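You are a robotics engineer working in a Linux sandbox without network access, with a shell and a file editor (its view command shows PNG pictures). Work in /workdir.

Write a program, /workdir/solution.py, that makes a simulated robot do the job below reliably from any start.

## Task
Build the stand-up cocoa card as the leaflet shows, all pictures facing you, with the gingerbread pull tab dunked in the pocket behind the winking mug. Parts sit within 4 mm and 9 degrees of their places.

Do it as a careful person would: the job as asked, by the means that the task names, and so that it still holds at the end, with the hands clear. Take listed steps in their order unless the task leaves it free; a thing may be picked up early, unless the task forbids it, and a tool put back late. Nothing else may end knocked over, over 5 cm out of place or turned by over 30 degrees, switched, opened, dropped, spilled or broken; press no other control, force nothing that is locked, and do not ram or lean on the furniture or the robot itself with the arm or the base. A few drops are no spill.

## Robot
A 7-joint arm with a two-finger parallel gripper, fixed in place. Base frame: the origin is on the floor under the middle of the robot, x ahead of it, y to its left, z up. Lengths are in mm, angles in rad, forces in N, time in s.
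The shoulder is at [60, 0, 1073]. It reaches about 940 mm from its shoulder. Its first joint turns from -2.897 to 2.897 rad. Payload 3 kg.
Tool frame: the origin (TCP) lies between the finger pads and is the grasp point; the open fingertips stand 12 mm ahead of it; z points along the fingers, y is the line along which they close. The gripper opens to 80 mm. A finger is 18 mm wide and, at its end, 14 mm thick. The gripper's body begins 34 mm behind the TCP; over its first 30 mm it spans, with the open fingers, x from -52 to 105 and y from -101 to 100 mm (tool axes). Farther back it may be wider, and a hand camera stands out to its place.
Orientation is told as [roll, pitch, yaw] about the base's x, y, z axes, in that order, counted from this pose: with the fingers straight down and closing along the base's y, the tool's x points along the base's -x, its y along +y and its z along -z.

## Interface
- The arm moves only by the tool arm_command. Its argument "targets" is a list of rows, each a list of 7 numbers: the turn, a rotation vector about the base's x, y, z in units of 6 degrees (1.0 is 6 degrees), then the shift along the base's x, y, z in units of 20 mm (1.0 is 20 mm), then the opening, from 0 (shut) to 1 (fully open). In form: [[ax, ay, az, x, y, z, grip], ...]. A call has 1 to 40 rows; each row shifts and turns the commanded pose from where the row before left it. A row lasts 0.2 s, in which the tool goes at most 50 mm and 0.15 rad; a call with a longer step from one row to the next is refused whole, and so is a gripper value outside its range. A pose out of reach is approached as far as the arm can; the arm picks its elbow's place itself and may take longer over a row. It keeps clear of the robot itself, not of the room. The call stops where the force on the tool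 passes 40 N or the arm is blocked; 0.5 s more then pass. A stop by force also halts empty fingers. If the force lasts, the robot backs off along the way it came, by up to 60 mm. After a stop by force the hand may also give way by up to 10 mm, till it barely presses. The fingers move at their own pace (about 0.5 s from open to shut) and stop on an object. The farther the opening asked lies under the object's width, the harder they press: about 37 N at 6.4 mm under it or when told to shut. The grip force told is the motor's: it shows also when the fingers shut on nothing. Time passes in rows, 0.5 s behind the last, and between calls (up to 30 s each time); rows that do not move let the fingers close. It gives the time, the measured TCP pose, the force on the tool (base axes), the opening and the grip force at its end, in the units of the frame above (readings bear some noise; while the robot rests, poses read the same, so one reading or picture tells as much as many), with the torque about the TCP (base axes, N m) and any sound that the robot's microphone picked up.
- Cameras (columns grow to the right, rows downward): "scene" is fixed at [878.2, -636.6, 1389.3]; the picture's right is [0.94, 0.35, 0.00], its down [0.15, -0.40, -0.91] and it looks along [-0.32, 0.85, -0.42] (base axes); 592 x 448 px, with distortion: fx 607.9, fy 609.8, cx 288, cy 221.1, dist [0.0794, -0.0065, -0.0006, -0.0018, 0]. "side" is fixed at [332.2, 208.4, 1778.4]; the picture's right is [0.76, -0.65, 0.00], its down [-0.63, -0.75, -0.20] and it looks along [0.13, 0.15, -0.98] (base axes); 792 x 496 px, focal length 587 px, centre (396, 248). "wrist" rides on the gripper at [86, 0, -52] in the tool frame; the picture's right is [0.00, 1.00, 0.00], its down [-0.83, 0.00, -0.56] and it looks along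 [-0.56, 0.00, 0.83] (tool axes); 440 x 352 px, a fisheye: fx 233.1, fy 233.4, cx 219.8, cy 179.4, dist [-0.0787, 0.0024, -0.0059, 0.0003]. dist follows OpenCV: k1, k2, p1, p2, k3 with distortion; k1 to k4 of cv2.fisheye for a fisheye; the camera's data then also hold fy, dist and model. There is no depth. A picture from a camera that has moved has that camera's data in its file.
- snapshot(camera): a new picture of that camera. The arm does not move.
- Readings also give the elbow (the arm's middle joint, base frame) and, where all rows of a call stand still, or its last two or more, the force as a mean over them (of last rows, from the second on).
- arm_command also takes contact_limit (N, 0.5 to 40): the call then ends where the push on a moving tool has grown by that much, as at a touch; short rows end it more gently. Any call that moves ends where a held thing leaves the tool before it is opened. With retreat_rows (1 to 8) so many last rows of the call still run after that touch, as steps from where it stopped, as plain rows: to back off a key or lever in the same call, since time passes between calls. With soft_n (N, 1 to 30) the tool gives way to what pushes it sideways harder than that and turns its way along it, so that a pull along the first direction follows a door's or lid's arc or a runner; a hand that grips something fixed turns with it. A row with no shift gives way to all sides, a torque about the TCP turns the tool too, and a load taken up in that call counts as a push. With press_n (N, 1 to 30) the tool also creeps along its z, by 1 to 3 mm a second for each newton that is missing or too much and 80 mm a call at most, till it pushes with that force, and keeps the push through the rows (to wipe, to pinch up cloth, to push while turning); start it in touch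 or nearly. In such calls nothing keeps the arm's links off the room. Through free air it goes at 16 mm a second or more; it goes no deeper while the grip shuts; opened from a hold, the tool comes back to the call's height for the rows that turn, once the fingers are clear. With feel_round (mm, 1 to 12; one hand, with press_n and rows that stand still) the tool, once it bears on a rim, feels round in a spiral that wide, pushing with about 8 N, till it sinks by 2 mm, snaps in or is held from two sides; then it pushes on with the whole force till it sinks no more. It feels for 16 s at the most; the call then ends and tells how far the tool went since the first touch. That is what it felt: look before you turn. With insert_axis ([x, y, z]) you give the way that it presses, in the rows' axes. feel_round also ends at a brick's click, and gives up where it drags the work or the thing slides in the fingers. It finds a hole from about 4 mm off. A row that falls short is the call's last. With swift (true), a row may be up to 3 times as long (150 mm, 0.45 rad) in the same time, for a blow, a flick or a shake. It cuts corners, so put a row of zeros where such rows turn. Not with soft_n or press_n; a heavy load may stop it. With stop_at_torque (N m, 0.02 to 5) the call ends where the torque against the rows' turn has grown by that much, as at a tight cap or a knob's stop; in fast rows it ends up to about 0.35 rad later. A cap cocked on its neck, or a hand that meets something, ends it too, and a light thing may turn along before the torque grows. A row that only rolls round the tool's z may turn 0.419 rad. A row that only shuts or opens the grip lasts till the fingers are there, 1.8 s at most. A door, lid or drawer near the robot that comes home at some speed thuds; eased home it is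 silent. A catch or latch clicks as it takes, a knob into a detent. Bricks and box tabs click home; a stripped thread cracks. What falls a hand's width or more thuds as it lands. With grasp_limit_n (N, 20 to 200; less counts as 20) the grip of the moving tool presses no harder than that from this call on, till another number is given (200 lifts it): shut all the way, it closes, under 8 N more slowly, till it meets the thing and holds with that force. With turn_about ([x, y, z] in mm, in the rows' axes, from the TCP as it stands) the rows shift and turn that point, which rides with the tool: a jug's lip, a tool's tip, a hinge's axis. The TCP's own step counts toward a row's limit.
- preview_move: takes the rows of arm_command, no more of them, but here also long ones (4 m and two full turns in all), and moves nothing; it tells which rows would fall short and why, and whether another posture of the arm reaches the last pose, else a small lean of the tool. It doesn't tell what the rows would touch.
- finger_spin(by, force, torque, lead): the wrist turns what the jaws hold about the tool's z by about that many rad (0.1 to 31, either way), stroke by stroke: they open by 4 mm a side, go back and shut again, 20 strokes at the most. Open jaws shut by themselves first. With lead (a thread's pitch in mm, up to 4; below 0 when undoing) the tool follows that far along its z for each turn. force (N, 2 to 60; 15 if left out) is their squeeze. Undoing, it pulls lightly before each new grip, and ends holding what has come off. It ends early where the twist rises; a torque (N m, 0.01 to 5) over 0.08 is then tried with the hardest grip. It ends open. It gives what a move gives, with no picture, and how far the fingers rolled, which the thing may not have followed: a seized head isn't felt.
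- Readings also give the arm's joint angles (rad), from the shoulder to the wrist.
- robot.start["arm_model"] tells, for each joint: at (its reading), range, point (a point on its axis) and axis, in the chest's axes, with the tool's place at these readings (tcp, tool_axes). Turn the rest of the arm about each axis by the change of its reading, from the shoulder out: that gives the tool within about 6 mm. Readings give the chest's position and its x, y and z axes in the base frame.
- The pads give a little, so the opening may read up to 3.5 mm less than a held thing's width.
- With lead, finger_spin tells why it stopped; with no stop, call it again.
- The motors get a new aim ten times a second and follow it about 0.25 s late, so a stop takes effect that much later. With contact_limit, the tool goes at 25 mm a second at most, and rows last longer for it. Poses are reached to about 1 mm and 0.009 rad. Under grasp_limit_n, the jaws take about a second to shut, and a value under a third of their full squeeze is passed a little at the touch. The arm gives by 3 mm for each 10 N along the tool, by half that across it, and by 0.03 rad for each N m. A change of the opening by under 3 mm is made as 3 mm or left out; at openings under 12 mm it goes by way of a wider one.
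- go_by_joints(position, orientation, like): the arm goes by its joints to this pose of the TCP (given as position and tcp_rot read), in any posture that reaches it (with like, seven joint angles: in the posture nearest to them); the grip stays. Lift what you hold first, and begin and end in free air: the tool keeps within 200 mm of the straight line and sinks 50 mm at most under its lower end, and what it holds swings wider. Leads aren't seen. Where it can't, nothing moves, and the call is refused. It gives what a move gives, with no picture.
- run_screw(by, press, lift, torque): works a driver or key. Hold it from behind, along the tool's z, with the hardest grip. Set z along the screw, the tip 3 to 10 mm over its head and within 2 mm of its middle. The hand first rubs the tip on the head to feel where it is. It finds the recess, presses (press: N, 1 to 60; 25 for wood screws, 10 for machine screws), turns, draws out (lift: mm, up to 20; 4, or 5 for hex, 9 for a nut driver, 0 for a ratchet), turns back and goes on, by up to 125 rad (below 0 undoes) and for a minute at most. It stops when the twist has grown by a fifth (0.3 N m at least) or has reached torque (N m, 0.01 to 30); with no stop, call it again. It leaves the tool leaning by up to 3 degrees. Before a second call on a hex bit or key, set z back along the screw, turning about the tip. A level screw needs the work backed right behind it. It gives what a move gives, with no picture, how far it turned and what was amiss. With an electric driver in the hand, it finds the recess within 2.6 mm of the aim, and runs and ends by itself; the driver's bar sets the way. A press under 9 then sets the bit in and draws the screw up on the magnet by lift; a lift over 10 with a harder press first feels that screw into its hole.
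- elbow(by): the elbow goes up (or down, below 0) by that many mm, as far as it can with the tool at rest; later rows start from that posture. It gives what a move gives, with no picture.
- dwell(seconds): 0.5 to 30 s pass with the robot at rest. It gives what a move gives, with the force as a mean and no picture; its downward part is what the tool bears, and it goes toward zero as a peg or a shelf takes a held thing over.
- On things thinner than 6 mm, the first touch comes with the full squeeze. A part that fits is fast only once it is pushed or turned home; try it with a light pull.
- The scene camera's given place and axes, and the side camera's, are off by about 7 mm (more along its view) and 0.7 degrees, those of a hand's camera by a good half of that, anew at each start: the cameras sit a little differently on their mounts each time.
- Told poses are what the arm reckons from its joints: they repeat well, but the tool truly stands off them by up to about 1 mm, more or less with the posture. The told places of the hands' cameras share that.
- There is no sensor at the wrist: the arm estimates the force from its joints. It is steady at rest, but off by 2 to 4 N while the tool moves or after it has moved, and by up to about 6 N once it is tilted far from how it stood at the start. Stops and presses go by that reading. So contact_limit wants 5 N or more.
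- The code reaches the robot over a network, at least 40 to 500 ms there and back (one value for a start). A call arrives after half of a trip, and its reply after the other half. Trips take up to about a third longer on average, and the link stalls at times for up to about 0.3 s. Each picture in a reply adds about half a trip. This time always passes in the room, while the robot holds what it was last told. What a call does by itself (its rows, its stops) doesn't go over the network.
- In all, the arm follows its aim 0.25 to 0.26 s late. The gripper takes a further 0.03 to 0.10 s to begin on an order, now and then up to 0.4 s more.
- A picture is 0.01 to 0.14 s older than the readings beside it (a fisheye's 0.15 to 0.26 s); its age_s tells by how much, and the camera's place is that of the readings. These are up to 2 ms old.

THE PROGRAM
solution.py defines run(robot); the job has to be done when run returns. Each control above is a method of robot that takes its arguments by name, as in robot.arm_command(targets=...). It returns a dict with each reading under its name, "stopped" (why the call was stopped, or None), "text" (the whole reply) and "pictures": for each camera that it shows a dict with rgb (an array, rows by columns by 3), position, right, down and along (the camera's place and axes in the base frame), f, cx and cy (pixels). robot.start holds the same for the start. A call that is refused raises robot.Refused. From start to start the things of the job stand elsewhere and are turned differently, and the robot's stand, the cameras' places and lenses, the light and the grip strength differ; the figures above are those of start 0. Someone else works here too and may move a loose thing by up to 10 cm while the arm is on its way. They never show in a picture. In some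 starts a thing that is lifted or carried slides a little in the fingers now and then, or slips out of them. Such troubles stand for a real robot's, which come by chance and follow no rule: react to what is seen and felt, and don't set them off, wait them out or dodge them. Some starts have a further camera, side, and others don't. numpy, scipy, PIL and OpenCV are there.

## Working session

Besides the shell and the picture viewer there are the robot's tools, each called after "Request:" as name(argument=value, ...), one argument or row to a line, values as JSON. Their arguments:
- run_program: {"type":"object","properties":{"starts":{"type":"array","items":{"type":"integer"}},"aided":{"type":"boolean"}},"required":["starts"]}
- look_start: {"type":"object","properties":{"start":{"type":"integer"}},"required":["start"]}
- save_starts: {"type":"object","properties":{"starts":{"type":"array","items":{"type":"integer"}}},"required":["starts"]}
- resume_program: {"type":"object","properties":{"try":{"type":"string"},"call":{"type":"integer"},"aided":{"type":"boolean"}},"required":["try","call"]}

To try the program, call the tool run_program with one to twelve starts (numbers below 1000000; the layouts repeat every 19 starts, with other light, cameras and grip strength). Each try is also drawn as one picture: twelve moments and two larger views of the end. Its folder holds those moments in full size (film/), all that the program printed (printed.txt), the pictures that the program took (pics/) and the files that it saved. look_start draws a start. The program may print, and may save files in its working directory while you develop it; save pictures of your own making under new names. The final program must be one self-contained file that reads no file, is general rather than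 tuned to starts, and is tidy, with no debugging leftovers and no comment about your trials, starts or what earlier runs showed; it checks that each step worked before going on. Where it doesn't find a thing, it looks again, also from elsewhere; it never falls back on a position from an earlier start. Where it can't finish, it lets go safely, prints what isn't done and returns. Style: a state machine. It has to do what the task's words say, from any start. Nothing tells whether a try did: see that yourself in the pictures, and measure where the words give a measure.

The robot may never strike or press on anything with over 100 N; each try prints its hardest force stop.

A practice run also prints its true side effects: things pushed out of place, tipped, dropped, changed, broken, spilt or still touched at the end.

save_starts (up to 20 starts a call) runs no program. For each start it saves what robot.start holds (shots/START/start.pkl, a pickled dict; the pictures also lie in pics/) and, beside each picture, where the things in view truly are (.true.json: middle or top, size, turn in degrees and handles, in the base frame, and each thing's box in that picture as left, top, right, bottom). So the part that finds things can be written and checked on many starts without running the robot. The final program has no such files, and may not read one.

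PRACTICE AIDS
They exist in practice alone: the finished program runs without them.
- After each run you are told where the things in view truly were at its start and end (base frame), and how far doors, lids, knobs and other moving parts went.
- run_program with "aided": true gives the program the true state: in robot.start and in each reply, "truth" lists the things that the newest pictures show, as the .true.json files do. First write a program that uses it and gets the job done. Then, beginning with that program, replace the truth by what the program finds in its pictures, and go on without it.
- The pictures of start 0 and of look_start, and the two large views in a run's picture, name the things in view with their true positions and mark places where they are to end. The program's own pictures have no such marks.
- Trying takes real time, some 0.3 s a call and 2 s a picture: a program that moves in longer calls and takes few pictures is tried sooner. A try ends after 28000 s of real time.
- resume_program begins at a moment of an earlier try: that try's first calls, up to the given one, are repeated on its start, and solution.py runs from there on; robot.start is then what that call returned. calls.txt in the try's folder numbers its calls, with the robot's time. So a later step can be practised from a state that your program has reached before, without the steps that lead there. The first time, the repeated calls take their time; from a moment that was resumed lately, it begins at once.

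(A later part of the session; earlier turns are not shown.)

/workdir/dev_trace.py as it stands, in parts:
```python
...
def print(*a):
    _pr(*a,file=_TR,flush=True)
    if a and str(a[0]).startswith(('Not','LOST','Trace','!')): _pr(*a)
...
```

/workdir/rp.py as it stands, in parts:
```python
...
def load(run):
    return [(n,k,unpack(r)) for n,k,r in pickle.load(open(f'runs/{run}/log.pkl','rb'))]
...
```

```bash
cd /workdir && cat src/d_view.py src/e_parts.py
```

```text
# --------------------------------------------------------------------------------------------
# Pictures
# --------------------------------------------------------------------------------------------

class View:
    """A picture with its camera's lens and told pose (base frame)."""

    def __init__(self, picture, opening=None):
        self.rgb = np.asarray(picture["rgb"], np.float32)
        axes = np.column_stack([picture["right"], picture["down"], picture["along"]])
        self.told = pose(picture["position"], Rotation.from_matrix(axes).as_matrix())
        self.focus = np.array([picture["f"], picture.get("fy", picture["f"])])
        self.centre = np.array([picture["cx"], picture["cy"]])
        self.dist = picture.get("dist", np.zeros(5))
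        self.fisheye = picture.get("model") == "fisheye"
        self.opening = opening      # of the fingers, for a picture of the hand's camera
        self.drift = np.zeros(6)    # how the tool truly stood off its told pose
        self.kit = None             # the kit's pose as this picture shows it
        self.screens = np.zeros((0, 6))     # blocks round the parts that were in the way

    def pixels(self, points):
        """Where points, given in the camera's frame, show."""
        k, flat = self.dist, points[..., :2]
        if self.fisheye:
            radius = np.linalg.norm(flat, axis=-1, keepdims=True) + 1e-9
            angle = np.minimum(np.arctan2(radius, points[..., 2:]), 1.3)
            flat = flat / radius * angle * np.polyval([k[3], k[2], k[1], k[0], 1], angle ** 2)
        else:
            flat = np.clip(flat / np.maximum(points[..., 2:], 1e-3), -1.5, 1.5)
            square = (flat ** 2).sum(axis=-1, keepdims=True)
            skew = np.array([k[3], k[2]])
            flat = (flat * (np.polyval([k[4], k[1], k[0], 1], square) + 2 * (flat @ skew)[..., None])
                    + skew * square)
        return flat * self.focus + self.centre

    def shows(self, pixels):
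        inside = ((pixels > 4) & (pixels < np.array(self.rgb.shape[1::-1]) - 5)).all(axis=-1)
        if self.fisheye:
            inside &= np.linalg.norm((pixels - self.centre) / self.focus, axis=-1) < 0.87
        return inside

    def colours(self, pixels):
        """The colours at a two-dimensional array of pixels."""
        return cv2.remap(self.rgb, pixels.astype(np.float32), None, cv2.INTER_LINEAR,
                         borderMode=cv2.BORDER_REPLICATE)


def shares(rgb):
    """The shares of red and of green in colours."""
    return (rgb[..., :2] + 1) / (rgb.sum(axis=-1, keepdims=True) + 3)


def board_stencil(yaw, cell):
    """What a plan of the turned kit should show: (green, red) weights about its origin."""
    span = np.arange(-470, 470 + cell / 2, cell)
    spots = mesh(span, span) @ turn("z", yaw)[:2, :2]

    def within(blocks, by=0.0):
        return np.any([((spots > block[0:4:2]) & (spots < block[1:4:2])).all(axis=-1)
                       for block in grown(blocks, by)], axis=0)

    board = within(BOARD)
    green = 1.0 * (board & ~within(FIXTURES, 8)) - within(FIXTURES) - (within(BOARD, 30) & ~board)
    red = 2.0 * within(TIERS) - 0.5 * (within(TIERS, 25) & ~within(TIERS))
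    return np.dstack([green, red]).astype(np.float32)


def search_board(views, cameras, middle, spread, heights, yaws, cell):
    """Matches the kit's plan to the views laid flat. Gives the kit's pose and a score up to 1."""
    span = np.arange(-470 - spread, 470 + spread + cell / 2, cell)
    stencils = [board_stencil(yaw, cell) for yaw in yaws]
    best_score, best = -np.inf, None
    for height in heights:
        ground = mesh(middle[0] + span, middle[1] + span, [height])[:, :, 0]
        plan, count = np.zeros(ground.shape[:2] + (2,), np.float32), 0
        for view, camera in zip(views, cameras):
            pixels = view.pixels(apply(invert(camera), ground))
            seen = view.shows(pixels)
            if view.fisheye:
                seen &= pixels[..., 1] < view.centre[1] + 0.2 * view.focus[1]
            red, green = np.moveaxis(shares(view.colours(pixels)), -1, 0)
            plan += seen[..., None] * np.clip(np.dstack([green - red - 0.03, red - 0.53]) / 0.03, -1, 1)
            count = count + seen
        plan /= np.sqrt(np.maximum(count, 1), dtype=np.float32)[..., None]
        for yaw, stencil in zip(yaws, stencils):
            scores = cv2.matchTemplate(plan, stencil, cv2.TM_CCORR) / np.abs(stencil).sum()
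            cell_index = np.unravel_index(scores.argmax(), scores.shape)
            place = np.asarray(middle[:2]) - spread + np.array(cell_index) * cell
            faces_robot = place @ turn("z", yaw)[:2, 1] > 0
            if faces_robot and scores.max() > best_score:
                best_score, best = scores.max(), pose([*place, height], turn("z", yaw))
    return best, best_score


STEP, RIDGE, DARK = range(3)    # a change of colour, a pale line, the outline of a dark patch


def line_points(lines, spacing):
    """Points along (start, end, kind) lines, with the line's direction and kind at each."""
    points, directions, kinds = [], [], []
    for start, end, kind in lines:
        way = np.subtract(end, start)
        count = max(int(np.linalg.norm(way) / spacing), 3)
        points.append(np.linspace(start, end, count + 2)[1:-1])
        directions.append(np.tile(way / np.linalg.norm(way), (count, 1)))
        kinds += [kind] * count
    return np.vstack(points), np.vstack(directions), np.array(kinds)


def top_edges(block, kind):
    """The right, front, left and back edge of a block's top."""
    left, right, front, back, _, top = block
    corners = [(right, back, top), (right, front, top), (left, front, top), (left, back, top)]
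    return [(start, end, kind) for start, end in zip(corners, corners[1:] + corners[:1])]


def board_lines():
    """The board's ruling, and the top edges of the board and of its racks."""
    lines = [((u, -190, 0), (u, 110, 0), RIDGE) for u in range(-375, 376, 25)]
    lines += [((-375, v, 0), (375, v, 0), RIDGE) for v in range(-190, 111, 25)]
    for block in [BOARD, BANNER_STAND] + CARD_RACKS:
        lines += top_edges(block, STEP)
    return line_points(lines, 4.5)


def base_lines():
    """The edges of the base's steps and slots."""
    lines = top_edges(TIERS[-1], STEP)
    for block in TIERS[:-1]:
        lines += top_edges(block, STEP)[:3]
    for u, v, z, half in SLOTS:
        lines += top_edges((u - half - 0.5, u + half + 0.5, v - 1.5, v + 1.5, 0, z - 0.5), DARK)[:3]
    return line_points(lines, 3)


def pad_lines(opening):
    """The tips and backs of the black finger pads in the tool's frame."""
    lines = []
    for side in (1, -1):
        for edge in (((1.5, 9.4), (8, 9.4)), ((9, 8), (9, -5))):
            ends = [(8.2, side * (opening / 2 + y), z) for y, z in edge]
            lines.append((*ends[::side], DARK))
    return line_points(lines, 0.8)


def find_lines(view, points, directions, kinds, reach):
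    """Looks up to reach pixels across lines (camera's frame) for where they truly show.

    Gives which were found, their pixels, and the direction across them.
    """
    pixels = view.pixels(points)
    along = view.pixels(points + directions / 2) - pixels
    along /= np.linalg.norm(along, axis=1, keepdims=True) + 1e-9
    across = along @ np.array([[0.0, 1.0], [-1.0, 0.0]])
    offsets = np.arange(-reach - 4, reach + 4.1, 0.5)
    spots = pixels[:, None] + across[:, None] * offsets[:, None]
    profile = np.mean([view.colours(spots + along[:, None] * k) for k in (-1.5, 0, 1.5)], axis=0)
    grey = profile.mean(axis=2)
    slope = gaussian_filter1d(profile, 1.6, axis=1, order=1)
    strength = np.choose(kinds[:, None], [
        2 * np.linalg.norm(slope, axis=2),
        -24 * gaussian_filter1d(grey, 2.2, axis=1, order=2, mode="nearest", truncate=6),
        -4 * slope.mean(axis=2) * (np.roll(grey, -4, axis=1) < 1.6 * grey.min(axis=1, keepdims=True) + 25)])
    best = np.where(np.abs(offsets) <= reach, strength, -np.inf).argmax(axis=1)
    offset = offsets[0] + 0.5 * summit(strength, best)
    found = (strength[np.arange(len(best)), best] > 5) & (np.abs(offset) <= reach)
    found &= (kinds != RIDGE) | (profile[..., 1] > 1.05 * profile[..., 0]).all(axis=1)
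    return found, (pixels + across * offset[:, None])[found], across[found]


# How far a fit may expect each thing to be off, in mm and mrad: the tool at each view (six
# numbers), the camera on its mount (six), and the kit (u, v, z, turn).
TOOL_DOUBT, SURE = [0.6] * 3 + [1.5] * 3, [0] * 6
CALIBRATING = TOOL_DOUBT + [4, 4, 8, 8, 8, 8] + [50, 50, 50, 50]
FINDING_AGAIN = TOOL_DOUBT + SURE + [50, 50, 5, 50]
FOLLOWING_BOARD = TOOL_DOUBT + SURE + [3, 3, 0, 8]
FOLLOWING_BASE = SURE + SURE + [1, 1, 0, 5]


class Sight:
    """Knows where the kit stands and how the hand's camera sits, by fitting lines to views."""

    def __init__(self, mount):
        self.mount = mount              # the camera's told pose in the tool's frame
        self.mount_error = np.zeros(6)
        self.kit = None                 # the kit's pose in the base frame
        self.board, self.base = board_lines(), base_lines()

    @property
    def eye(self):
        return self.mount @ nudge(self.mount_error)

    def tool(self, view):
        """The tool's true pose at a fitted view, in the kit's frame."""
        return invert(view.kit) @ view.told @ invert(self.mount) @ nudge(view.drift)

    def camera(self, view):
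        return self.tool(view) @ self.eye

    def visible(self, view, points, blocks=()):
        """Which points of the kit's frame the view shows, past the hand and these blocks."""
        camera = self.camera(view)
        seen = view.shows(view.pixels(apply(invert(camera), points)))
        hand = grown(hand_blocks(view.opening)[:-1], 2)
        seen[seen] = ~hidden(apply(invert(self.tool(view)), points[seen]), self.eye[:3, 3], hand)
        seen[seen] = ~hidden(points[seen], camera[:3, 3], grown(blocks, 0))
        return seen

    def colours(self, view, points):
        return view.colours(view.pixels(apply(invert(self.camera(view)), points)))

    def _matches(self, view, lines, reach, with_pads):
        """Lists (points, whether they ride with the tool, pixels found, direction across)."""
        camera = self.camera(view)
        use = np.linalg.norm(lines[0] - camera[:3, 3], axis=1) < max(260, 1.6 * camera[2, 3])
        use[use] = self.visible(view, lines[0][use], np.vstack([grown(FIXTURES, -1), view.screens]))
        sets = [([item[use] for item in lines], False, invert(camera))] if use.any() else []
        if with_pads:
            sets.append((pad_lines(view.opening), True, invert(self.eye)))
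        matches = []
        for (points, directions, kinds), rides, to_camera in sets:
            found, pixels, across = find_lines(view, apply(to_camera, points),
                                               directions @ to_camera[:3, :3].T, kinds, reach)
            matches.append((points[found], rides, pixels, across))
        return matches, use.sum()

    def _misses(self, view, matches, change):
        """Pixels by which the matches are missed after a change of (drift, mount, kit)."""
        eye = self.mount @ nudge(self.mount_error + change[6:12])
        kit = view.kit @ nudge([*change[12:15], 0, 0, change[15]])
        camera = invert(kit) @ view.told @ invert(self.mount) @ nudge(view.drift + change[:6]) @ eye
        return np.concatenate([np.zeros(0)] + [
            ((view.pixels(apply(invert(eye if rides else camera), points)) - pixels) * across).sum(axis=1)
            for points, rides, pixels, across in matches])

    def _fit(self, views, lines, reaches, doubt):
        """Fits what is in doubt. Gives the share of the lines in view found where they belong."""
        free, count = np.flatnonzero(doubt), len(views)
        doubts = np.r_[doubt[:6] * count, doubt[6:]] + 1e-6
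        moved = np.zeros(4)
        for reach in reaches:
            matches, expected = zip(*(self._matches(view, lines, reach, any(doubt[6:12])) for view in views))
            for _ in range(3):
                state = np.r_[np.ravel([view.drift for view in views]), self.mount_error, moved]
                normal, pull = np.diag(doubts ** -2), state / doubts ** 2 * (doubts > 1e-3)
                hits = 0
                for k, view in enumerate(views):
                    misses = self._misses(view, matches[k], np.zeros(16))
                    slopes = np.column_stack([(self._misses(view, matches[k], 0.01 * unit) - misses) / 0.01
                                              for unit in np.eye(16)[free]])
                    weights = (1 + (misses / (0.25 * reach)) ** 2) ** -2
                    own = np.r_[6 * k:6 * k + 6, 6 * count:len(state)][free]
                    normal[np.ix_(own, own)] += slopes.T @ (slopes * weights[:, None])
                    pull[own] += slopes.T @ (weights * misses)
                    hits += (np.abs(misses) < 0.7).sum()
                step = -np.linalg.solve(normal, pull)
                self.mount_error, moved = self.mount_error + step[-10:-4], moved + step[-4:]
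                for k, view in enumerate(views):
                    view.drift = view.drift + step[6 * k:6 * k + 6]
                    view.kit = view.kit @ nudge([*step[-4:-1], 0, 0, step[-1]])
        return hits / max(sum(expected), 1)

    def fit_kit(self, views, reaches, doubt):
        """Fits the kit's pose, and the mount if in doubt, to views. Tells whether they agree."""
        for view in views:
            view.kit = self.kit
        lines = [np.concatenate(pair) for pair in zip(self.board, self.base)]
        agreement = self._fit(views, lines, reaches, doubt)
        self.kit = views[0].kit
        return agreement > 0.5

    def follow(self, view, at_base):
        """Fits the kit's pose to a view, and tells whether it's still about where it was.

        The board slides easily and the base has some play on it, so at the base its own edges count.
        """
        view.kit = self.kit
        if self._fit([view], self.board, (8, 5, 3, 2), FOLLOWING_BOARD) < 0.45:
            return False
        if at_base:
            self._fit([view], self.base, (6, 4, 2), FOLLOWING_BASE)
        self.kit = view.kit
        return True

    def find_fingers(self, views):
        """Shifts the mount so that the dark pads lie about where they show."""
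        shifts = mesh(np.arange(-11, 12), np.arange(-11, 12), np.arange(-20, 21, 2)).reshape(-1, 3)
        score = -0.0005 * (shifts ** 2).sum(axis=1)
        for view in views:
            points, directions, _ = pad_lines(view.opening)
            for sign in (1, -1):
                beside = apply(invert(self.mount), points + sign * np.cross((1.2, 0, 0), directions))
                grey = view.colours(view.pixels(beside - shifts[:, None])).mean(axis=2)
                score += sign * np.log(grey + 10).mean(axis=1)
        self.mount_error = np.r_[shifts[score.argmax()], 0, 0, 0]


# --------------------------------------------------------------------------------------------
# Finding and measuring the parts
# --------------------------------------------------------------------------------------------

GRAIN = 0.5     # mm per cell of a picture laid into a part's plane


def elevation(sight, view, plane, us, zs, blocks=()):
    """The view laid into the u-z plane of a pose: colours by (u, z), and which of them show."""
    points = apply(plane, mesh(us, [0], zs)[:, 0])
    seen = sight.visible(view, points.reshape(-1, 3), blocks)
    return sight.colours(view, points), seen.reshape(points.shape[:2])


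def likeness(part, picture, seen, zs):
    """For each u of a rack's elevation: how much it looks as if the part stood there, 0 to 1,
    and how sharply both ends of its shoulder show."""
    cells = np.arange(len(picture))

    def at(values, u):
        return np.interp(cells + u / GRAIN, cells, values, left=0, right=0)

    smooth = np.clip(shares(cv2.GaussianBlur(picture, None, 1 / GRAIN)), (0.15, 0.16), 0.68)
    fits = []
    for colour, u, z in part.spots:
        row = np.searchsorted(zs, z)
        fit = np.exp(-((smooth[:, row] - COLOURS[colour]) ** 2).sum(axis=1) / (2 * 0.08 ** 2))
        fits.append(at(np.where(seen[:, row], fit, 0.5), u))
    band = np.abs(zs - 10) < 7 if part.long else np.abs(zs) < 1.6
    slope = gaussian_filter1d(np.log(picture[:, band].mean(axis=1) + 20), 1 / GRAIN, axis=0, order=1)
    steps = np.linalg.norm(slope, axis=1) * seen[:, band].all(axis=1) / GRAIN
    left, right = at(steps, -part.shoulder), at(steps, part.shoulder)
    print_fit = (np.mean(fits, axis=0) + np.min(fits, axis=0)) / 2
    return print_fit * np.tanh(np.minimum(left, right) / 0.06), left + right


def find_parts(sight, rows, parts):
    """Sets the foot of each part that is found along the rows: (u from, u to, v, z, views)."""
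    stands = []
    for left, right, v, z, views in rows:
        us, zs = np.arange(left - 30, right + 30, GRAIN), np.arange(-3, 70, GRAIN)
        nearest = np.argmin([np.abs(us - sight.camera(view)[0, 3]) for view in views], axis=0)
        plane = pose((0, v + parts[0].sheet, z))
        pictures = [elevation(sight, view, plane, us, zs) for view in views]
        scores, sharpness = np.array([
            np.choose(nearest, [likeness(part, *picture, zs) for picture in pictures])
            for part in parts]).transpose(1, 0, 2)
        best = scores.max(axis=0) * (us > left) * (us < right)
        while best.max() > 0.2:
            off = np.abs(us - us[best.argmax()])
            cells = summit(sharpness, (sharpness * (off <= 3)).argmax(axis=1))
            stands.append((scores[:, off <= 3].max(axis=1), us[0] + cells * GRAIN, v, z,
                           views[nearest[best.argmax()]]))
            best[off < 18] = 0
    for part in parts:
        part.foot = None
    scores = np.reshape([stand[0] for stand in stands], (-1, len(parts)))
    for stand, k in zip(*linear_sum_assignment(scores, maximize=True)):
        _, us, v, z, view = stands[stand]
        if scores[stand, k] > 0.35:
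            parts[k].foot, parts[k].lean = np.array([us[k], v, z]), 0.0
            parts[k].portrait, parts[k].face = view, None
    return scores


def paleness(sight, view, points):
    """How much points look like the cut edge of card, which is white or, in shade, grey."""
    colours = sight.colours(view, points) + 10
    return np.log(colours.min(axis=-1) ** 1.3 / colours.max(axis=-1))


def measure_lean(sight, view, part):
    """The lean at which the part's cut edge lies in a view from above; None if nowhere.

    The edge is paler than what lies beyond it; on its other side a face may show, pale or not.
    """
    eye = sight.camera(view)[:3, 3]
    rim = part.rim() + (0, part.sheet, 0)
    outwards = np.cross((0, -1, 0), rim - np.roll(rim, -1, axis=0))
    towards_eye = apply(invert(part.pose), eye) - rim
    rim = rim[((outwards * towards_eye).sum(axis=1) > 0) & (rim[:, 2] > part.height / 2)]
    leans = np.arange(-9, 9.1, 0.2)
    poses = [part.pose_at(part.foot, lean) for lean in leans]
    points = np.stack([apply(where, rim) for where in poses])
    eyes = np.array([apply(invert(where), eye) for where in poses])
    back_shows = np.clip(eyes[:, 1:2] * part.height / eyes[:, 2:] / 2, -1, 1)
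    seen = sight.visible(view, points.reshape(-1, 3)).reshape(points.shape[:2])
    front, edge, back = (paleness(sight, view, points + (0, v, 0)) for v in (-2.3, 0, 2.3))
    beyond = (front * (1 + back_shows) + back * (1 - back_shows)) / 2
    ridge = ((edge - beyond) * seen).sum(axis=1) / max(seen.sum(axis=1).max(), 1)
    ridge = gaussian_filter1d(ridge, 120 / part.height)
    if ridge.max() < 0.15:
        return None
    return leans[0] + 0.2 * summit(ridge, ridge.argmax())


def face_plane(part):
    return part.pose @ pose((0, part.sheet, 0))


def face_grid(part, margin=0):
    low, high = part.bounds
    return (np.arange(low[0] - margin, high[0] + margin + GRAIN / 2, GRAIN),
            np.arange(-margin, high[1] + 2 + margin + GRAIN / 2, GRAIN))


def learn_face(sight, part):
    us, zs = face_grid(part)
    picture, seen = elevation(sight, part.portrait, face_plane(part), us, zs)
    part.face = picture, seen & (part.covers(mesh(us, zs)) | part.covers(mesh(us, zs - 1.5)))


def match_face(sight, view, part, blocks, margin=14):
    """How far (u, z) the part's print lies off where it's thought to be, and how well it matches."""
    template, mask = part.face
    picture, seen = elevation(sight, view, face_plane(part), *face_grid(part, margin), blocks)
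    edge = int(margin / GRAIN)
    mask = mask & seen[edge:edge + len(mask), edge:edge + mask.shape[1]]
    if mask.sum() * GRAIN ** 2 < 100:
        return np.zeros(2), 0.0
    picture, template = (cv2.GaussianBlur(np.sqrt(item), None, 0.6 / GRAIN) for item in (picture, template))
    scores = np.nan_to_num(cv2.matchTemplate(picture, template, cv2.TM_CCOEFF_NORMED,
                                             mask=mask.astype(np.uint8)), posinf=0, neginf=0)
    i, j = np.unravel_index(scores.argmax(), scores.shape)
    if part.long:
        i, j = edge, scores[edge].argmax()
        return np.array([0, summit(scores[i], j) * GRAIN - margin]), scores[i, j]
    return np.array([summit(scores[:, j], i), summit(scores[i], j)]) * GRAIN - margin, scores.max()
```

```bash
cd /workdir && cat src/f_arm.py src/g_plan.py dev_trace.py dev_log.py build.py t13.py lg.py ov2.py ends.py
```

```text
# --------------------------------------------------------------------------------------------
# The arm
# --------------------------------------------------------------------------------------------

class Arm:
    """Moves the tool in straight lines between poses of the base frame."""

    def __init__(self, robot):
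        self.robot = robot
        self.reading = robot.start
        self.aim = self.pose
        self.opening = self.width
        self.shoulder = np.add(robot.start["chest position"], robot.start["arm_model"]["point"][1])

    @property
    def pose(self):
        rotation = Rotation.from_euler("xyz", self.reading["tcp_rot"]).as_matrix()
        return pose(self.reading["position"], rotation @ np.diag([-1.0, 1.0, -1.0]))

    @property
    def width(self):
        return self.reading["width"]

    def move(self, target, opening=None, pace=35.0, rest=0, **options):
        """Goes at pace mm a row, then rests for some rows. Tells whether it got there."""
        if opening is not None:
            self.opening = opening
        swing = Rotation.from_matrix(target[:3, :3] @ self.aim[:3, :3].T).as_rotvec()
        shift = target[:3, 3] - self.aim[:3, 3]
        count = min(int(max(np.linalg.norm(shift) / pace, np.linalg.norm(swing) / 0.12)) + 1, 40 - rest)
        grip = min(self.opening / 80, 1.0)
        row = np.r_[np.degrees(swing) / 6 / count, shift / 20 / count, grip].tolist()
        self.reading = self.robot.arm_command(targets=[row] * count + [[0] * 6 + [grip]] * rest, **options)
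        astray = not options and np.linalg.norm((self.pose - target)[:3, 3]) > 3
        self.aim = self.pose if self.reading["stopped"] or astray else target
        return not self.reading["stopped"]

    def feel_in(self, way):
        """Presses lightly along a way and feels round for an opening."""
        self.move(self.aim, rest=2, press_n=4, feel_round=3, insert_axis=np.asarray(way).tolist())
        self.aim = self.pose

    def set_grip(self, opening, **options):
        self.move(self.aim, opening, rest=3, **options)

    def view(self, camera="wrist"):
        return View(self.robot.snapshot(camera=camera)["pictures"][camera], self.width)

    def slack(self, tool):
        """How many mm short of full stretch the arm is with the tool at this pose."""
        wrist = apply(tool, (0, 0, -207)) - self.shoulder
        along = wrist @ tool[:3, 2]
        return 719 - np.hypot(np.sqrt(wrist @ wrist - along ** 2) - 88, along)


# --------------------------------------------------------------------------------------------
# Planning grips and ways
# --------------------------------------------------------------------------------------------

@dataclass
class Grip:
    hold: np.ndarray    # the tool's pose in the part's frame
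    take_lean: float    # how the part leans as it is drawn out
    put_lean: float     # and as it is put in


def taking_opening(part, lean):
    """An opening that goes round the part however it rocks, for a grip at this lean."""
    return part.thickness + 7 + 2 * (part.height - part.pivot) * np.radians(6 + abs(lean))


class Room:
    """What the hand has to keep clear of, and how far the arm reaches; in the kit's frame."""

    def __init__(self, arm, kit, parts):
        self.arm, self.kit = arm, kit
        tops = [mesh(np.linspace(left, right, int((right - left) / 6) + 2),
                     np.linspace(front, back, int((back - front) / 6) + 2), [top]).reshape(-1, 3)
                for left, right, front, back, _, top in FIXTURES]
        self.points = np.vstack(tops + [apply(part.pose, part.points()) for part in parts])

    def slack(self, tool):
        return self.arm.slack(self.kit @ tool)

    def reachable(self, tool):
        """The pose, leaned towards the robot about the fingertips if it's too far as it is."""
        for lean in range(0, 31):
            leaned = pose(tool[:3, 3], turn("x", lean) @ tool[:3, :3])
            if self.slack(leaned) > 7:
                break
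        return leaned

    def clearance(self, frame, blocks):
        """How far blocks, given in a frame, stay from everything."""
        corners = apply(frame, blocks[:, list(itertools.product((0, 1), (2, 3), (4, 5)))])
        points = apply(invert(frame), self.points)
        for axis in (2, 0, 1):
            points = points[(points[:, axis] > blocks[:, 2 * axis].min() - 13)
                            & (points[:, axis] < blocks[:, 2 * axis + 1].max() + 13)]
        return min(gap(points, blocks) - 1, corners[..., 2].min(), 12)

    def hand_clearance(self, tool, opening, astride=False):
        """Astride lets something other than the part stand between the fingers."""
        between = [] if astride else [(-9, 9, -opening / 2, opening / 2, -7, 12)]
        return self.clearance(tool, np.vstack([hand_blocks(opening)] + between))

    def way(self, start, end, opening, part=None, hold=None):
        """Poses to go up to, across to and down to, with the hand and the part that it holds."""
        def clear(tool):
            if part is not None:
                low, high = part.bounds
                block = [low[0], high[0], *part.faces, part.lowest - 6.5, high[1]]
                if self.clearance(tool @ invert(hold), np.array([block])) < 10:
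                    return False
            return self.hand_clearance(tool, opening) > 10

        count = int(np.linalg.norm((end - start)[:3, 3]) / 15) + 8
        for height in np.arange(max(start[2, 3], end[2, 3]), 400, 10):
            up, over = (self.reachable(shifted(tool, (0, 0, height - tool[2, 3]))) for tool in (start, end))
            if all(clear(blend(up, over, share)) for share in np.linspace(0, 1, count)):
                break
        return [up, over, end]

    def plan_grip(self, part, goal):
        """The best grip that takes the part from where it stands to the goal, or None."""
        def strain(hold, foot, lean, opening):
            tool = part.pose_at(foot, lean) @ hold
            slack = min(self.slack(tool), self.slack(shifted(tool, (0, 0, part.sunk + 10))))
            clearance = self.hand_clearance(tool, opening, part.rides) if slack > 4 else 0
            if clearance < 1:
                return np.inf
            return (lean / 4) ** 2 + 3 * (max(14 - slack, 0) / 10) ** 2 + 3 * (max(4.5 - clearance, 0) / 3.5) ** 2

        def best_lean(hold, foot, opening_for):
            best = np.inf, 0.0
            for lean in np.arange(part.most_lean + 0.1):
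                if (lean / 4) ** 2 < best[0]:
                    best = min(best, (strain(hold, foot, lean, opening_for(lean)), lean))
            return best

        best_cost, best = 14.0, None
        own = part.rim()
        for cost, hold in grip_choices(part):
            if cost >= best_cost:
                break
            if gap(apply(invert(hold), own), hand_blocks(0)[-3:]) < 4:
                continue
            taking, take_lean = best_lean(hold, part.foot, lambda lean: taking_opening(part, lean))
            if cost + taking < best_cost:
                putting, put_lean = best_lean(hold, goal, lambda lean: part.thickness + 8)
                if cost + taking + putting < best_cost:
                    best_cost, best = cost + taking + putting, Grip(hold, take_lean, put_lean)
        return best


def grip_choices(part):
    """Lists (cost, tool's pose in the part's frame): first those that hold well and stand straight."""
    low, high = part.bounds
    across = np.linspace(low[0] - 4, high[0] + 4, min(int((high[0] - low[0]) / 3) + 3, 25))
    places = mesh(across, np.arange(high[1] - 15, high[1] + 7, 1.0)).reshape(-1, 2)
    pad = mesh(np.arange(-7.5, 7.6, 1.5), [0], np.arange(-5, 11.1, 1.6)).reshape(-1, 3)
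    choices = []
    for tilt in (0, 6, -6, 12, -12, 18, 24, 30, 36, 43, 50):
        spots = places[:, None] + apply(hand_pose((0, 0, 0), tilt), pad)[:, ::2]
        area, area_if_slid = (2.4 * part.covers(spots + (0, slide), part.pocket).sum(axis=1) for slide in (0, 7))
        costs = (5 * np.maximum(1 - area / 170, 0) + 3 * np.maximum(1 - area_if_slid / 110, 0)
                 + abs(tilt) / 20 + np.abs(places[:, 0]) / 60 + (high[1] - places[:, 1]) / 100)
        tips = places[:, 1] + apply(hand_pose((0, 0, 0), tilt), [(-9, 0, 12), (9, 0, 12)])[:, 2].min()
        fit = (area > 45) & (tips > 5)
        choices += [(cost, hand_pose((u, np.mean(part.faces), z), tilt))
                    for cost, (u, z) in zip(costs[fit], places[fit])]
    return sorted(choices, key=lambda choice: choice[0])


_TR=open('trace.txt','w');_pr=print
def print(*a):
    _pr(*a,file=_TR,flush=True)
    if a and str(a[0]).startswith(('Not','LOST','Trace','!')): _pr(*a)
_K=turn('z',-45)
def _true(job):
    out={}
    T=LOG.truth or []
    if 'O' not in LOG.__dict__:
        S=LOG.start.get('truth')
        if not S: return out
        ref={'gingerbread man cutout':(289.5,-150),'gingerbread girl cutout':(184.6,-150),'speech bubble cutout':(289.5,-85),'folded greeting banner':(249.7,5),'snowflake cup cutout':(-200.6,-150),'dotted mug cutout':(-338.9,-70),'cream topped mug cutout':(-188.5,-70),'marshmallow cup cutout':(-331,-150)}
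        LOG.O=np.mean([np.array(t['centre'][:2]+[741])-_K@[*ref[t['name']],0] for t in S if t['name'] in ref],axis=0)
    return [(t['name'],(np.array(t['centre'])-LOG.O)@_K,t['yaw']+45,t['tilt'],np.array(t['foot_top_z'])-741,apply(invert(job.sight.kit),t['centre'])) for t in T]
def _wrap():
    look=Job.look
    def l(self):
        try: v=look(self)
        except Astray: print('! look astray',len(LOG.log)-1,LOG.agr[-1:]);raise
        p=self.part;s=''
        if p is not None and (self.holding or p.foot is not None):
            P=self.held if self.holding else p.pose
            lo,hi=p.bounds;c=apply(P,((lo[0]+hi[0])/2,0,(hi[1]+(0 if p.rides else -9.5))/2))
            key=p.name.replace('left ','').replace('right ','')
            m=sorted([t for t in _true(self) if key in t[0]],key=lambda t:np.linalg.norm(t[1]-c))
            if m: s='%s true-est %s yaw %.0f tilt %.0f'%('HELD' if self.holding else 'stand',np.round(m[0][5]-c,1),m[0][2],m[0][3])
        LOG.looks.append((len(LOG.log)-1,v.kit,v.drift,self.sight.mount_error,p and p.name,self.holding and self.grip.hold.copy()))
        print('  #%d t%.0f'%(len(LOG.log)-1,self.arm.reading['t']),np.array(LOG.agr[-2:]),np.round(self.here[:3,3],1),s);LOG.agr.clear()
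        return v
    Job.look=l
    def after(cls,n,fmt):
        f=getattr(cls,n)
        def w(self,*a,**k):
            r=f(self,*a,**k);t=fmt(self,r,*a,**k)
            if t: print(t)
            return r
        setattr(cls,n,w)
    after(Sight,'_fit',lambda s,r,*a:LOG.agr.append(r))
    after(Job,'note_lean',lambda s,r,v,p:'     lean %s %s'%(p.name,'%.1f'%p.lean if r else None))
    after(Job,'steady',lambda s,r,p,l:'   steady %s %s'%(p.name,l))
    after(Job,'go',lambda s,r,t,o=None,**k:(s.holding and k.get('contact_limit') and s.goal is not None and abs(s.here[0,3])<130) and '     push left %.1f %s at %s'%(s.left,'' if r else 'STOP',np.round(apply(s.held,(0,0,s.part.lowest))-s.goal,1)[:2]) or (not r and not s.holding and '! stopped #%d %s'%(len(LOG.log)-1,s.arm.reading['stopped'][:90])))
    after(Arm,'feel_in',lambda s,r,w:'     feel left %.1f %s'%(LOG.job.left,(s.reading['stopped'] or 'None')[17:70]))
    mf=match_face
    def m(S,v,p,b,**k):
        r=mf(S,v,p,b,**k);print('     face',p.name,r[0],'%.2f'%r[1]);return r
    globals()['match_face']=m
    step=Job.step
    def st(self,s):
        LOG.job=self
        r=step(self,s);g=self.grip
        if s is State.TAKE and g: print('TOOK',self.part.name,np.round(g.hold[:3,3],1),'tilt %.0f'%np.degrees(np.arctan2(g.hold[2,0],g.hold[0,0])),g.take_lean,g.put_lean,'w',self.arm.width,self.arm.reading['finger_force'])
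        if s is State.SURVEY: print([round(float(p.foot[0]),1) for p in self.parts if p.foot is not None],self.sight.mount_error)
        if r.name in('SEARCH','GIVE_UP','LOCATE') or r is s or s.name=='SEARCH': print('! #%d'%(len(LOG.log)-1),self.part and self.part.name,s.name,'->',r.name,np.round(self.here[:3,3]))
        return r
    Job.step=st
    leave=Job.leave
    def lv(self):
        leave(self)
        if LOG.start.get('truth'):
            self.arm.view('scene')
            B=([t[1]*(1,1,0) for t in _true(self) if 'base' in t[0]]+[0])[0]
            for t in _true(self): print('END %-16s'%t[0][:16],np.round(t[1]-B,1),*t[2:5])
    Job.leave=lv
_wrap()
import pickle as _pickle, traceback as _tb
np.set_printoptions(precision=2,suppress=True,linewidth=200)
class _Log:
    def __init__(s,robot):
        s._r=robot;s.looks=[];s.agr=[];s.Refused=robot.Refused;s.start=robot.start;s.log=[('start',{},s._pack(robot.start))];s.truth=robot.start.get('truth')
    def _pack(s,r):
        r=dict(r)
        if r.get('pictures'): r['pictures']={k:dict(p,rgb=cv2.imencode('.png',np.asarray(p['rgb'],np.uint8))[1].tobytes()) for k,p in r['pictures'].items()}
        return r
    def __getattr__(s,n):
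        f=getattr(s._r,n)
        def g(**k):
            r=f(**k);s.log.append((n,k,s._pack(r)))
            if 'truth' in r and n=='snapshot': s.truth=r['truth']
            return r
        return g
_run=run
def run(robot):
    global LOG
    LOG=r=_Log(robot)
    try: _run(r)
    except Exception: print(_tb.format_exc())
    S=r.job.sight;_pickle.dump((S.kit,S.mount,S.mount_error,r.looks),open('cal.pkl','wb'))
    _pickle.dump(r.log,open('log.pkl','wb'))
import sys,glob
dev=sys.argv[1:] 
src=''.join(open(f).read() for f in sorted(glob.glob('/workdir/src/[a-y]_*.py')))
open('/workdir/core.py','w').write(src)
open('/workdir/solution.py','w').write(src+''.join('\n\n'+open(f).read() for f in dev))
from rp import *
import sys
class A(Arm):
    def __init__(s): s.shoulder=np.array([60,0,1073.])
W=[(289.5,-150,13),(184.5,-85,13),(184.6,-150,13),(-200,-150,13),(-330,-150,13),(237,-150,13),(340,-85,13),(-185,-70,13),(-335,-70,13),(-258.5,-70,13),(237,-85,13),(289.5,-85,13),(-260,35,13),(250,5,22)]
def setup():
    parts=leaflet_parts()
    for p,w in zip(parts,W): p.foot=np.array(w,float)
    parts[12].lean=4;parts[9].lean=-3;parts[10].lean=3
    return parts
def kit(U,V): return pose(np.array([60,0,741])+K@[U,V,0],K)
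if __name__=='__main__':
  for U,V in eval(sys.argv[1]):
    print('==',U,V);parts=setup()
    for p in parts:
        t=time.time();R=Room(A(),kit(U,V),[q for q in parts if q is not p]);goal=np.array(p.place,float)
        g=R.plan_grip(p,goal)
        if g is None: print('%-18s NONE %.1fs'%(p.name,time.time()-t))
        else:
            a,b=p.pose_at(p.foot,g.take_lean)@g.hold,p.pose_at(goal,g.put_lean)@g.hold
            w=R.way(shifted(a,(0,0,p.sunk+8)),shifted(b,(0,0,p.sunk+8)),2,p,g.hold)
            print('%-18s u %6.1f depth %4.1f tilt %3.0f leans %.1f %.1f clear %4.1f %4.1f slack %3.0f %3.0f  H %.0f %.1fs'%(p.name,g.hold[0,3],p.height-g.hold[2,3]+12,np.degrees(np.arcsin(g.hold[0,2])),g.take_lean,g.put_lean,R.hand_clearance(a,taking_opening(p,g.hold,g.take_lean),p.rides),R.hand_clearance(b,p.thickness+8,p.rides),R.slack(a),R.slack(b),w[0][2,3],time.time()-t))
        p.foot=goal;p.lean=0
import sys
from rp import *
L=load(sys.argv[1]);a=int(sys.argv[2]);b=int(sys.argv[3]) if len(sys.argv)>3 else len(L)
kit,mount,me,looks=pickle.load(open(f'runs/{sys.argv[1]}/cal.pkl','rb'))
for i in range(a,min(b,len(L))):
    n,k,r=L[i]
    _,kit,drift,me,name,hold=[l for l in looks if l[0]<=i][-1]
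    if n=='snapshot': print(i,'snap',name);continue
    T=np.array(k.get('targets',[[0]*7]))
    tool=invert(kit)@pose(r['position'],Rotation.from_euler('xyz',r['tcp_rot']).as_matrix()@np.diag([-1,1,-1.]))@nudge(drift)
    s=''
    if hold is not False:
        p=[p for p in leaflet_parts() if p.name==name][0];P=tool@invert(hold)
        s='tab %s rot %s'%(np.round(apply(P,(0,0,p.corner[2]))-p.place,1),np.round(Rotation.from_matrix(P[:3,:3]).as_rotvec(degrees=True),1))
    print(i,'r%d'%len(T),'g%.0f'%(T[-1,6]*80),'d',np.round(T[:,3:6].sum(0)*20@kit[:3,:3],1),s or np.round(tool[:3,3],1),'F',np.round(np.array(r['contact_force'])@kit[:3,:3],1),'w',r['width'],(r['stopped'] or '')[8:17])
from ov import *
def looks_of(run):
    kit,mount,me,looks=pickle.load(open(f'runs/{run}/cal.pkl','rb'));return {l[0]:l for l in looks}
def fitted(run,L,i):
    S=sight_of(run);l=looks_of(run)[i];v=view_of(L,i);v.kit=S.kit=l[1];v.drift=l[2];S.mount_error=l[3];return S,v,l
def show(run,idx,box=(190,140,250,260),f=5,n=4):
    L=load(run);ims=[]
    for i in idx:
        S,v,l=fitted(run,L,i);T=()
        if l[5] is not False:
            p=[p for p in leaflet_parts() if p.name==l[4]][0];T=apply(invert(l[5]),np.vstack([p.rim()[::2]+(0,p.sheet,0),p.corner+[[0,-1,0],[0,1,0]]]))
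        ims.append(draw(S,v,T,S.base[0],box,f))
    return grid(ims,n)
if __name__=='__main__':
    save('v/a.png',show(sys.argv[1],eval(sys.argv[2]),*map(eval,sys.argv[3:])))
import sys,re,glob,numpy as np
np.set_printoptions(precision=1,suppress=True,linewidth=200)
D={}
for f in sys.argv[1:]:
    for l in open(f+'/trace.txt'):
        m=re.match(r'END (.{16}) \[(.*?)\] (\S+) (\S+)',l)
        if m:
            p=np.array(m[2].split(),float);n=m[1]
            if abs(p[0])<110 and abs(p[1])<60 and int(m[4])<10:
                if 'cane' in n: n+='L' if p[0]<0 else 'R'
                D.setdefault(n,[]).append([*p,int(m[4])])
for n,v in D.items():
    v=np.array(v);print('%-18s'%n,len(v),'u %.1f'%v[:,0].mean(),v[:,0],'v',v[:,1],'tilt',v[:,3].astype(int))
```

```bash
cd /workdir && sed -i 's/p\.corner\[2\]/p.lowest/; s/p\.corner+\[\[0,-1,0\],\[0,1,0\]\]/np.array([[0,-1,p.lowest],[0,1,p.lowest]])/' lg.py ov2.py && cat rp.py && ls shots && nproc && python3 - <<'E'
import json,glob,numpy as np
from rp import *
for s in range(19):
    fs=glob.glob(f'shots/{s}/pics/*.true.json')+glob.glob(f'shots/{s}/*.true.json')
    for f in fs:
        T=json.load(open(f))
        T=T if isinstance(T,list) else T.get('things',T)
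        b=[t for t in T if 'base' in t['name']]
        if b:
            print(s,np.round((np.array(b[0]['centre'])-[60,0,741])@K));break
E
```

```text
from core import *
import pickle,time
from lib import save,grid,K
np.set_printoptions(precision=2,suppress=True,linewidth=200)
def unpack(r):
    r=dict(r)
    if r.get('pictures'): r['pictures']={k:dict(p,rgb=cv2.imdecode(np.frombuffer(p['rgb'],np.uint8),1)) for k,p in r['pictures'].items()}
    return r
def load(run):
    return [(n,k,unpack(r)) for n,k,r in pickle.load(open(f'runs/{run}/log.pkl','rb'))]
def survey(run):
    L=load(run);st=L[0][2]
    class Rb: start=st
    arm=Arm(Rb);vs=[];w=80
    for n,k,r in L[1:]:
        if n=='snapshot': vs.append(View(r['pictures']['wrist'],w))
        elif 'width' in r: w=r['width']
    views=[View(p,80) for p in st['pictures'].values()]
    S=Sight(invert(arm.pose)@View(st['pictures']['wrist']).told)
    S.kit,sc=search_board(views,[v.told for v in views],(400,0),900,np.arange(700,801,20),[-45],10)
    S.find_fingers(vs[:3])
    S.kit,sc2=search_board(vs[:3],[v.told@nudge(S.mount_error) for v in vs],S.kit[:2,3],60,S.kit[2,3]+np.arange(-60,61,5),[-45],4)
    S.fit(vs[:3],(6,4,3,2),True);S.fit(vs,(4,3,2),True)
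    return S,vs
if __name__=='__main__':
    D={}
    for s in (3,9,11,13,16,2):
        t=time.time();D[s]=survey(f'007_start{s}');print(time.time()-t)
        print(np.array([v.drift for v in D[s][1]]).T)
    pickle.dump(D,open('sv.pkl','wb'))
0
1
10
11
12
13
14
15
16
17
18
2
3
4
5
6
7
8
9
2
4 [188. 668.  21.]
6 [ 38. 668.  21.]
7 [ 88. 717.  21.]
8 [ 88. 618.  21.]
11 [138. 568.  21.]
13 [187. 568.  21.]
14 [ 88. 618.  21.]
17 [138. 718.  21.]
```

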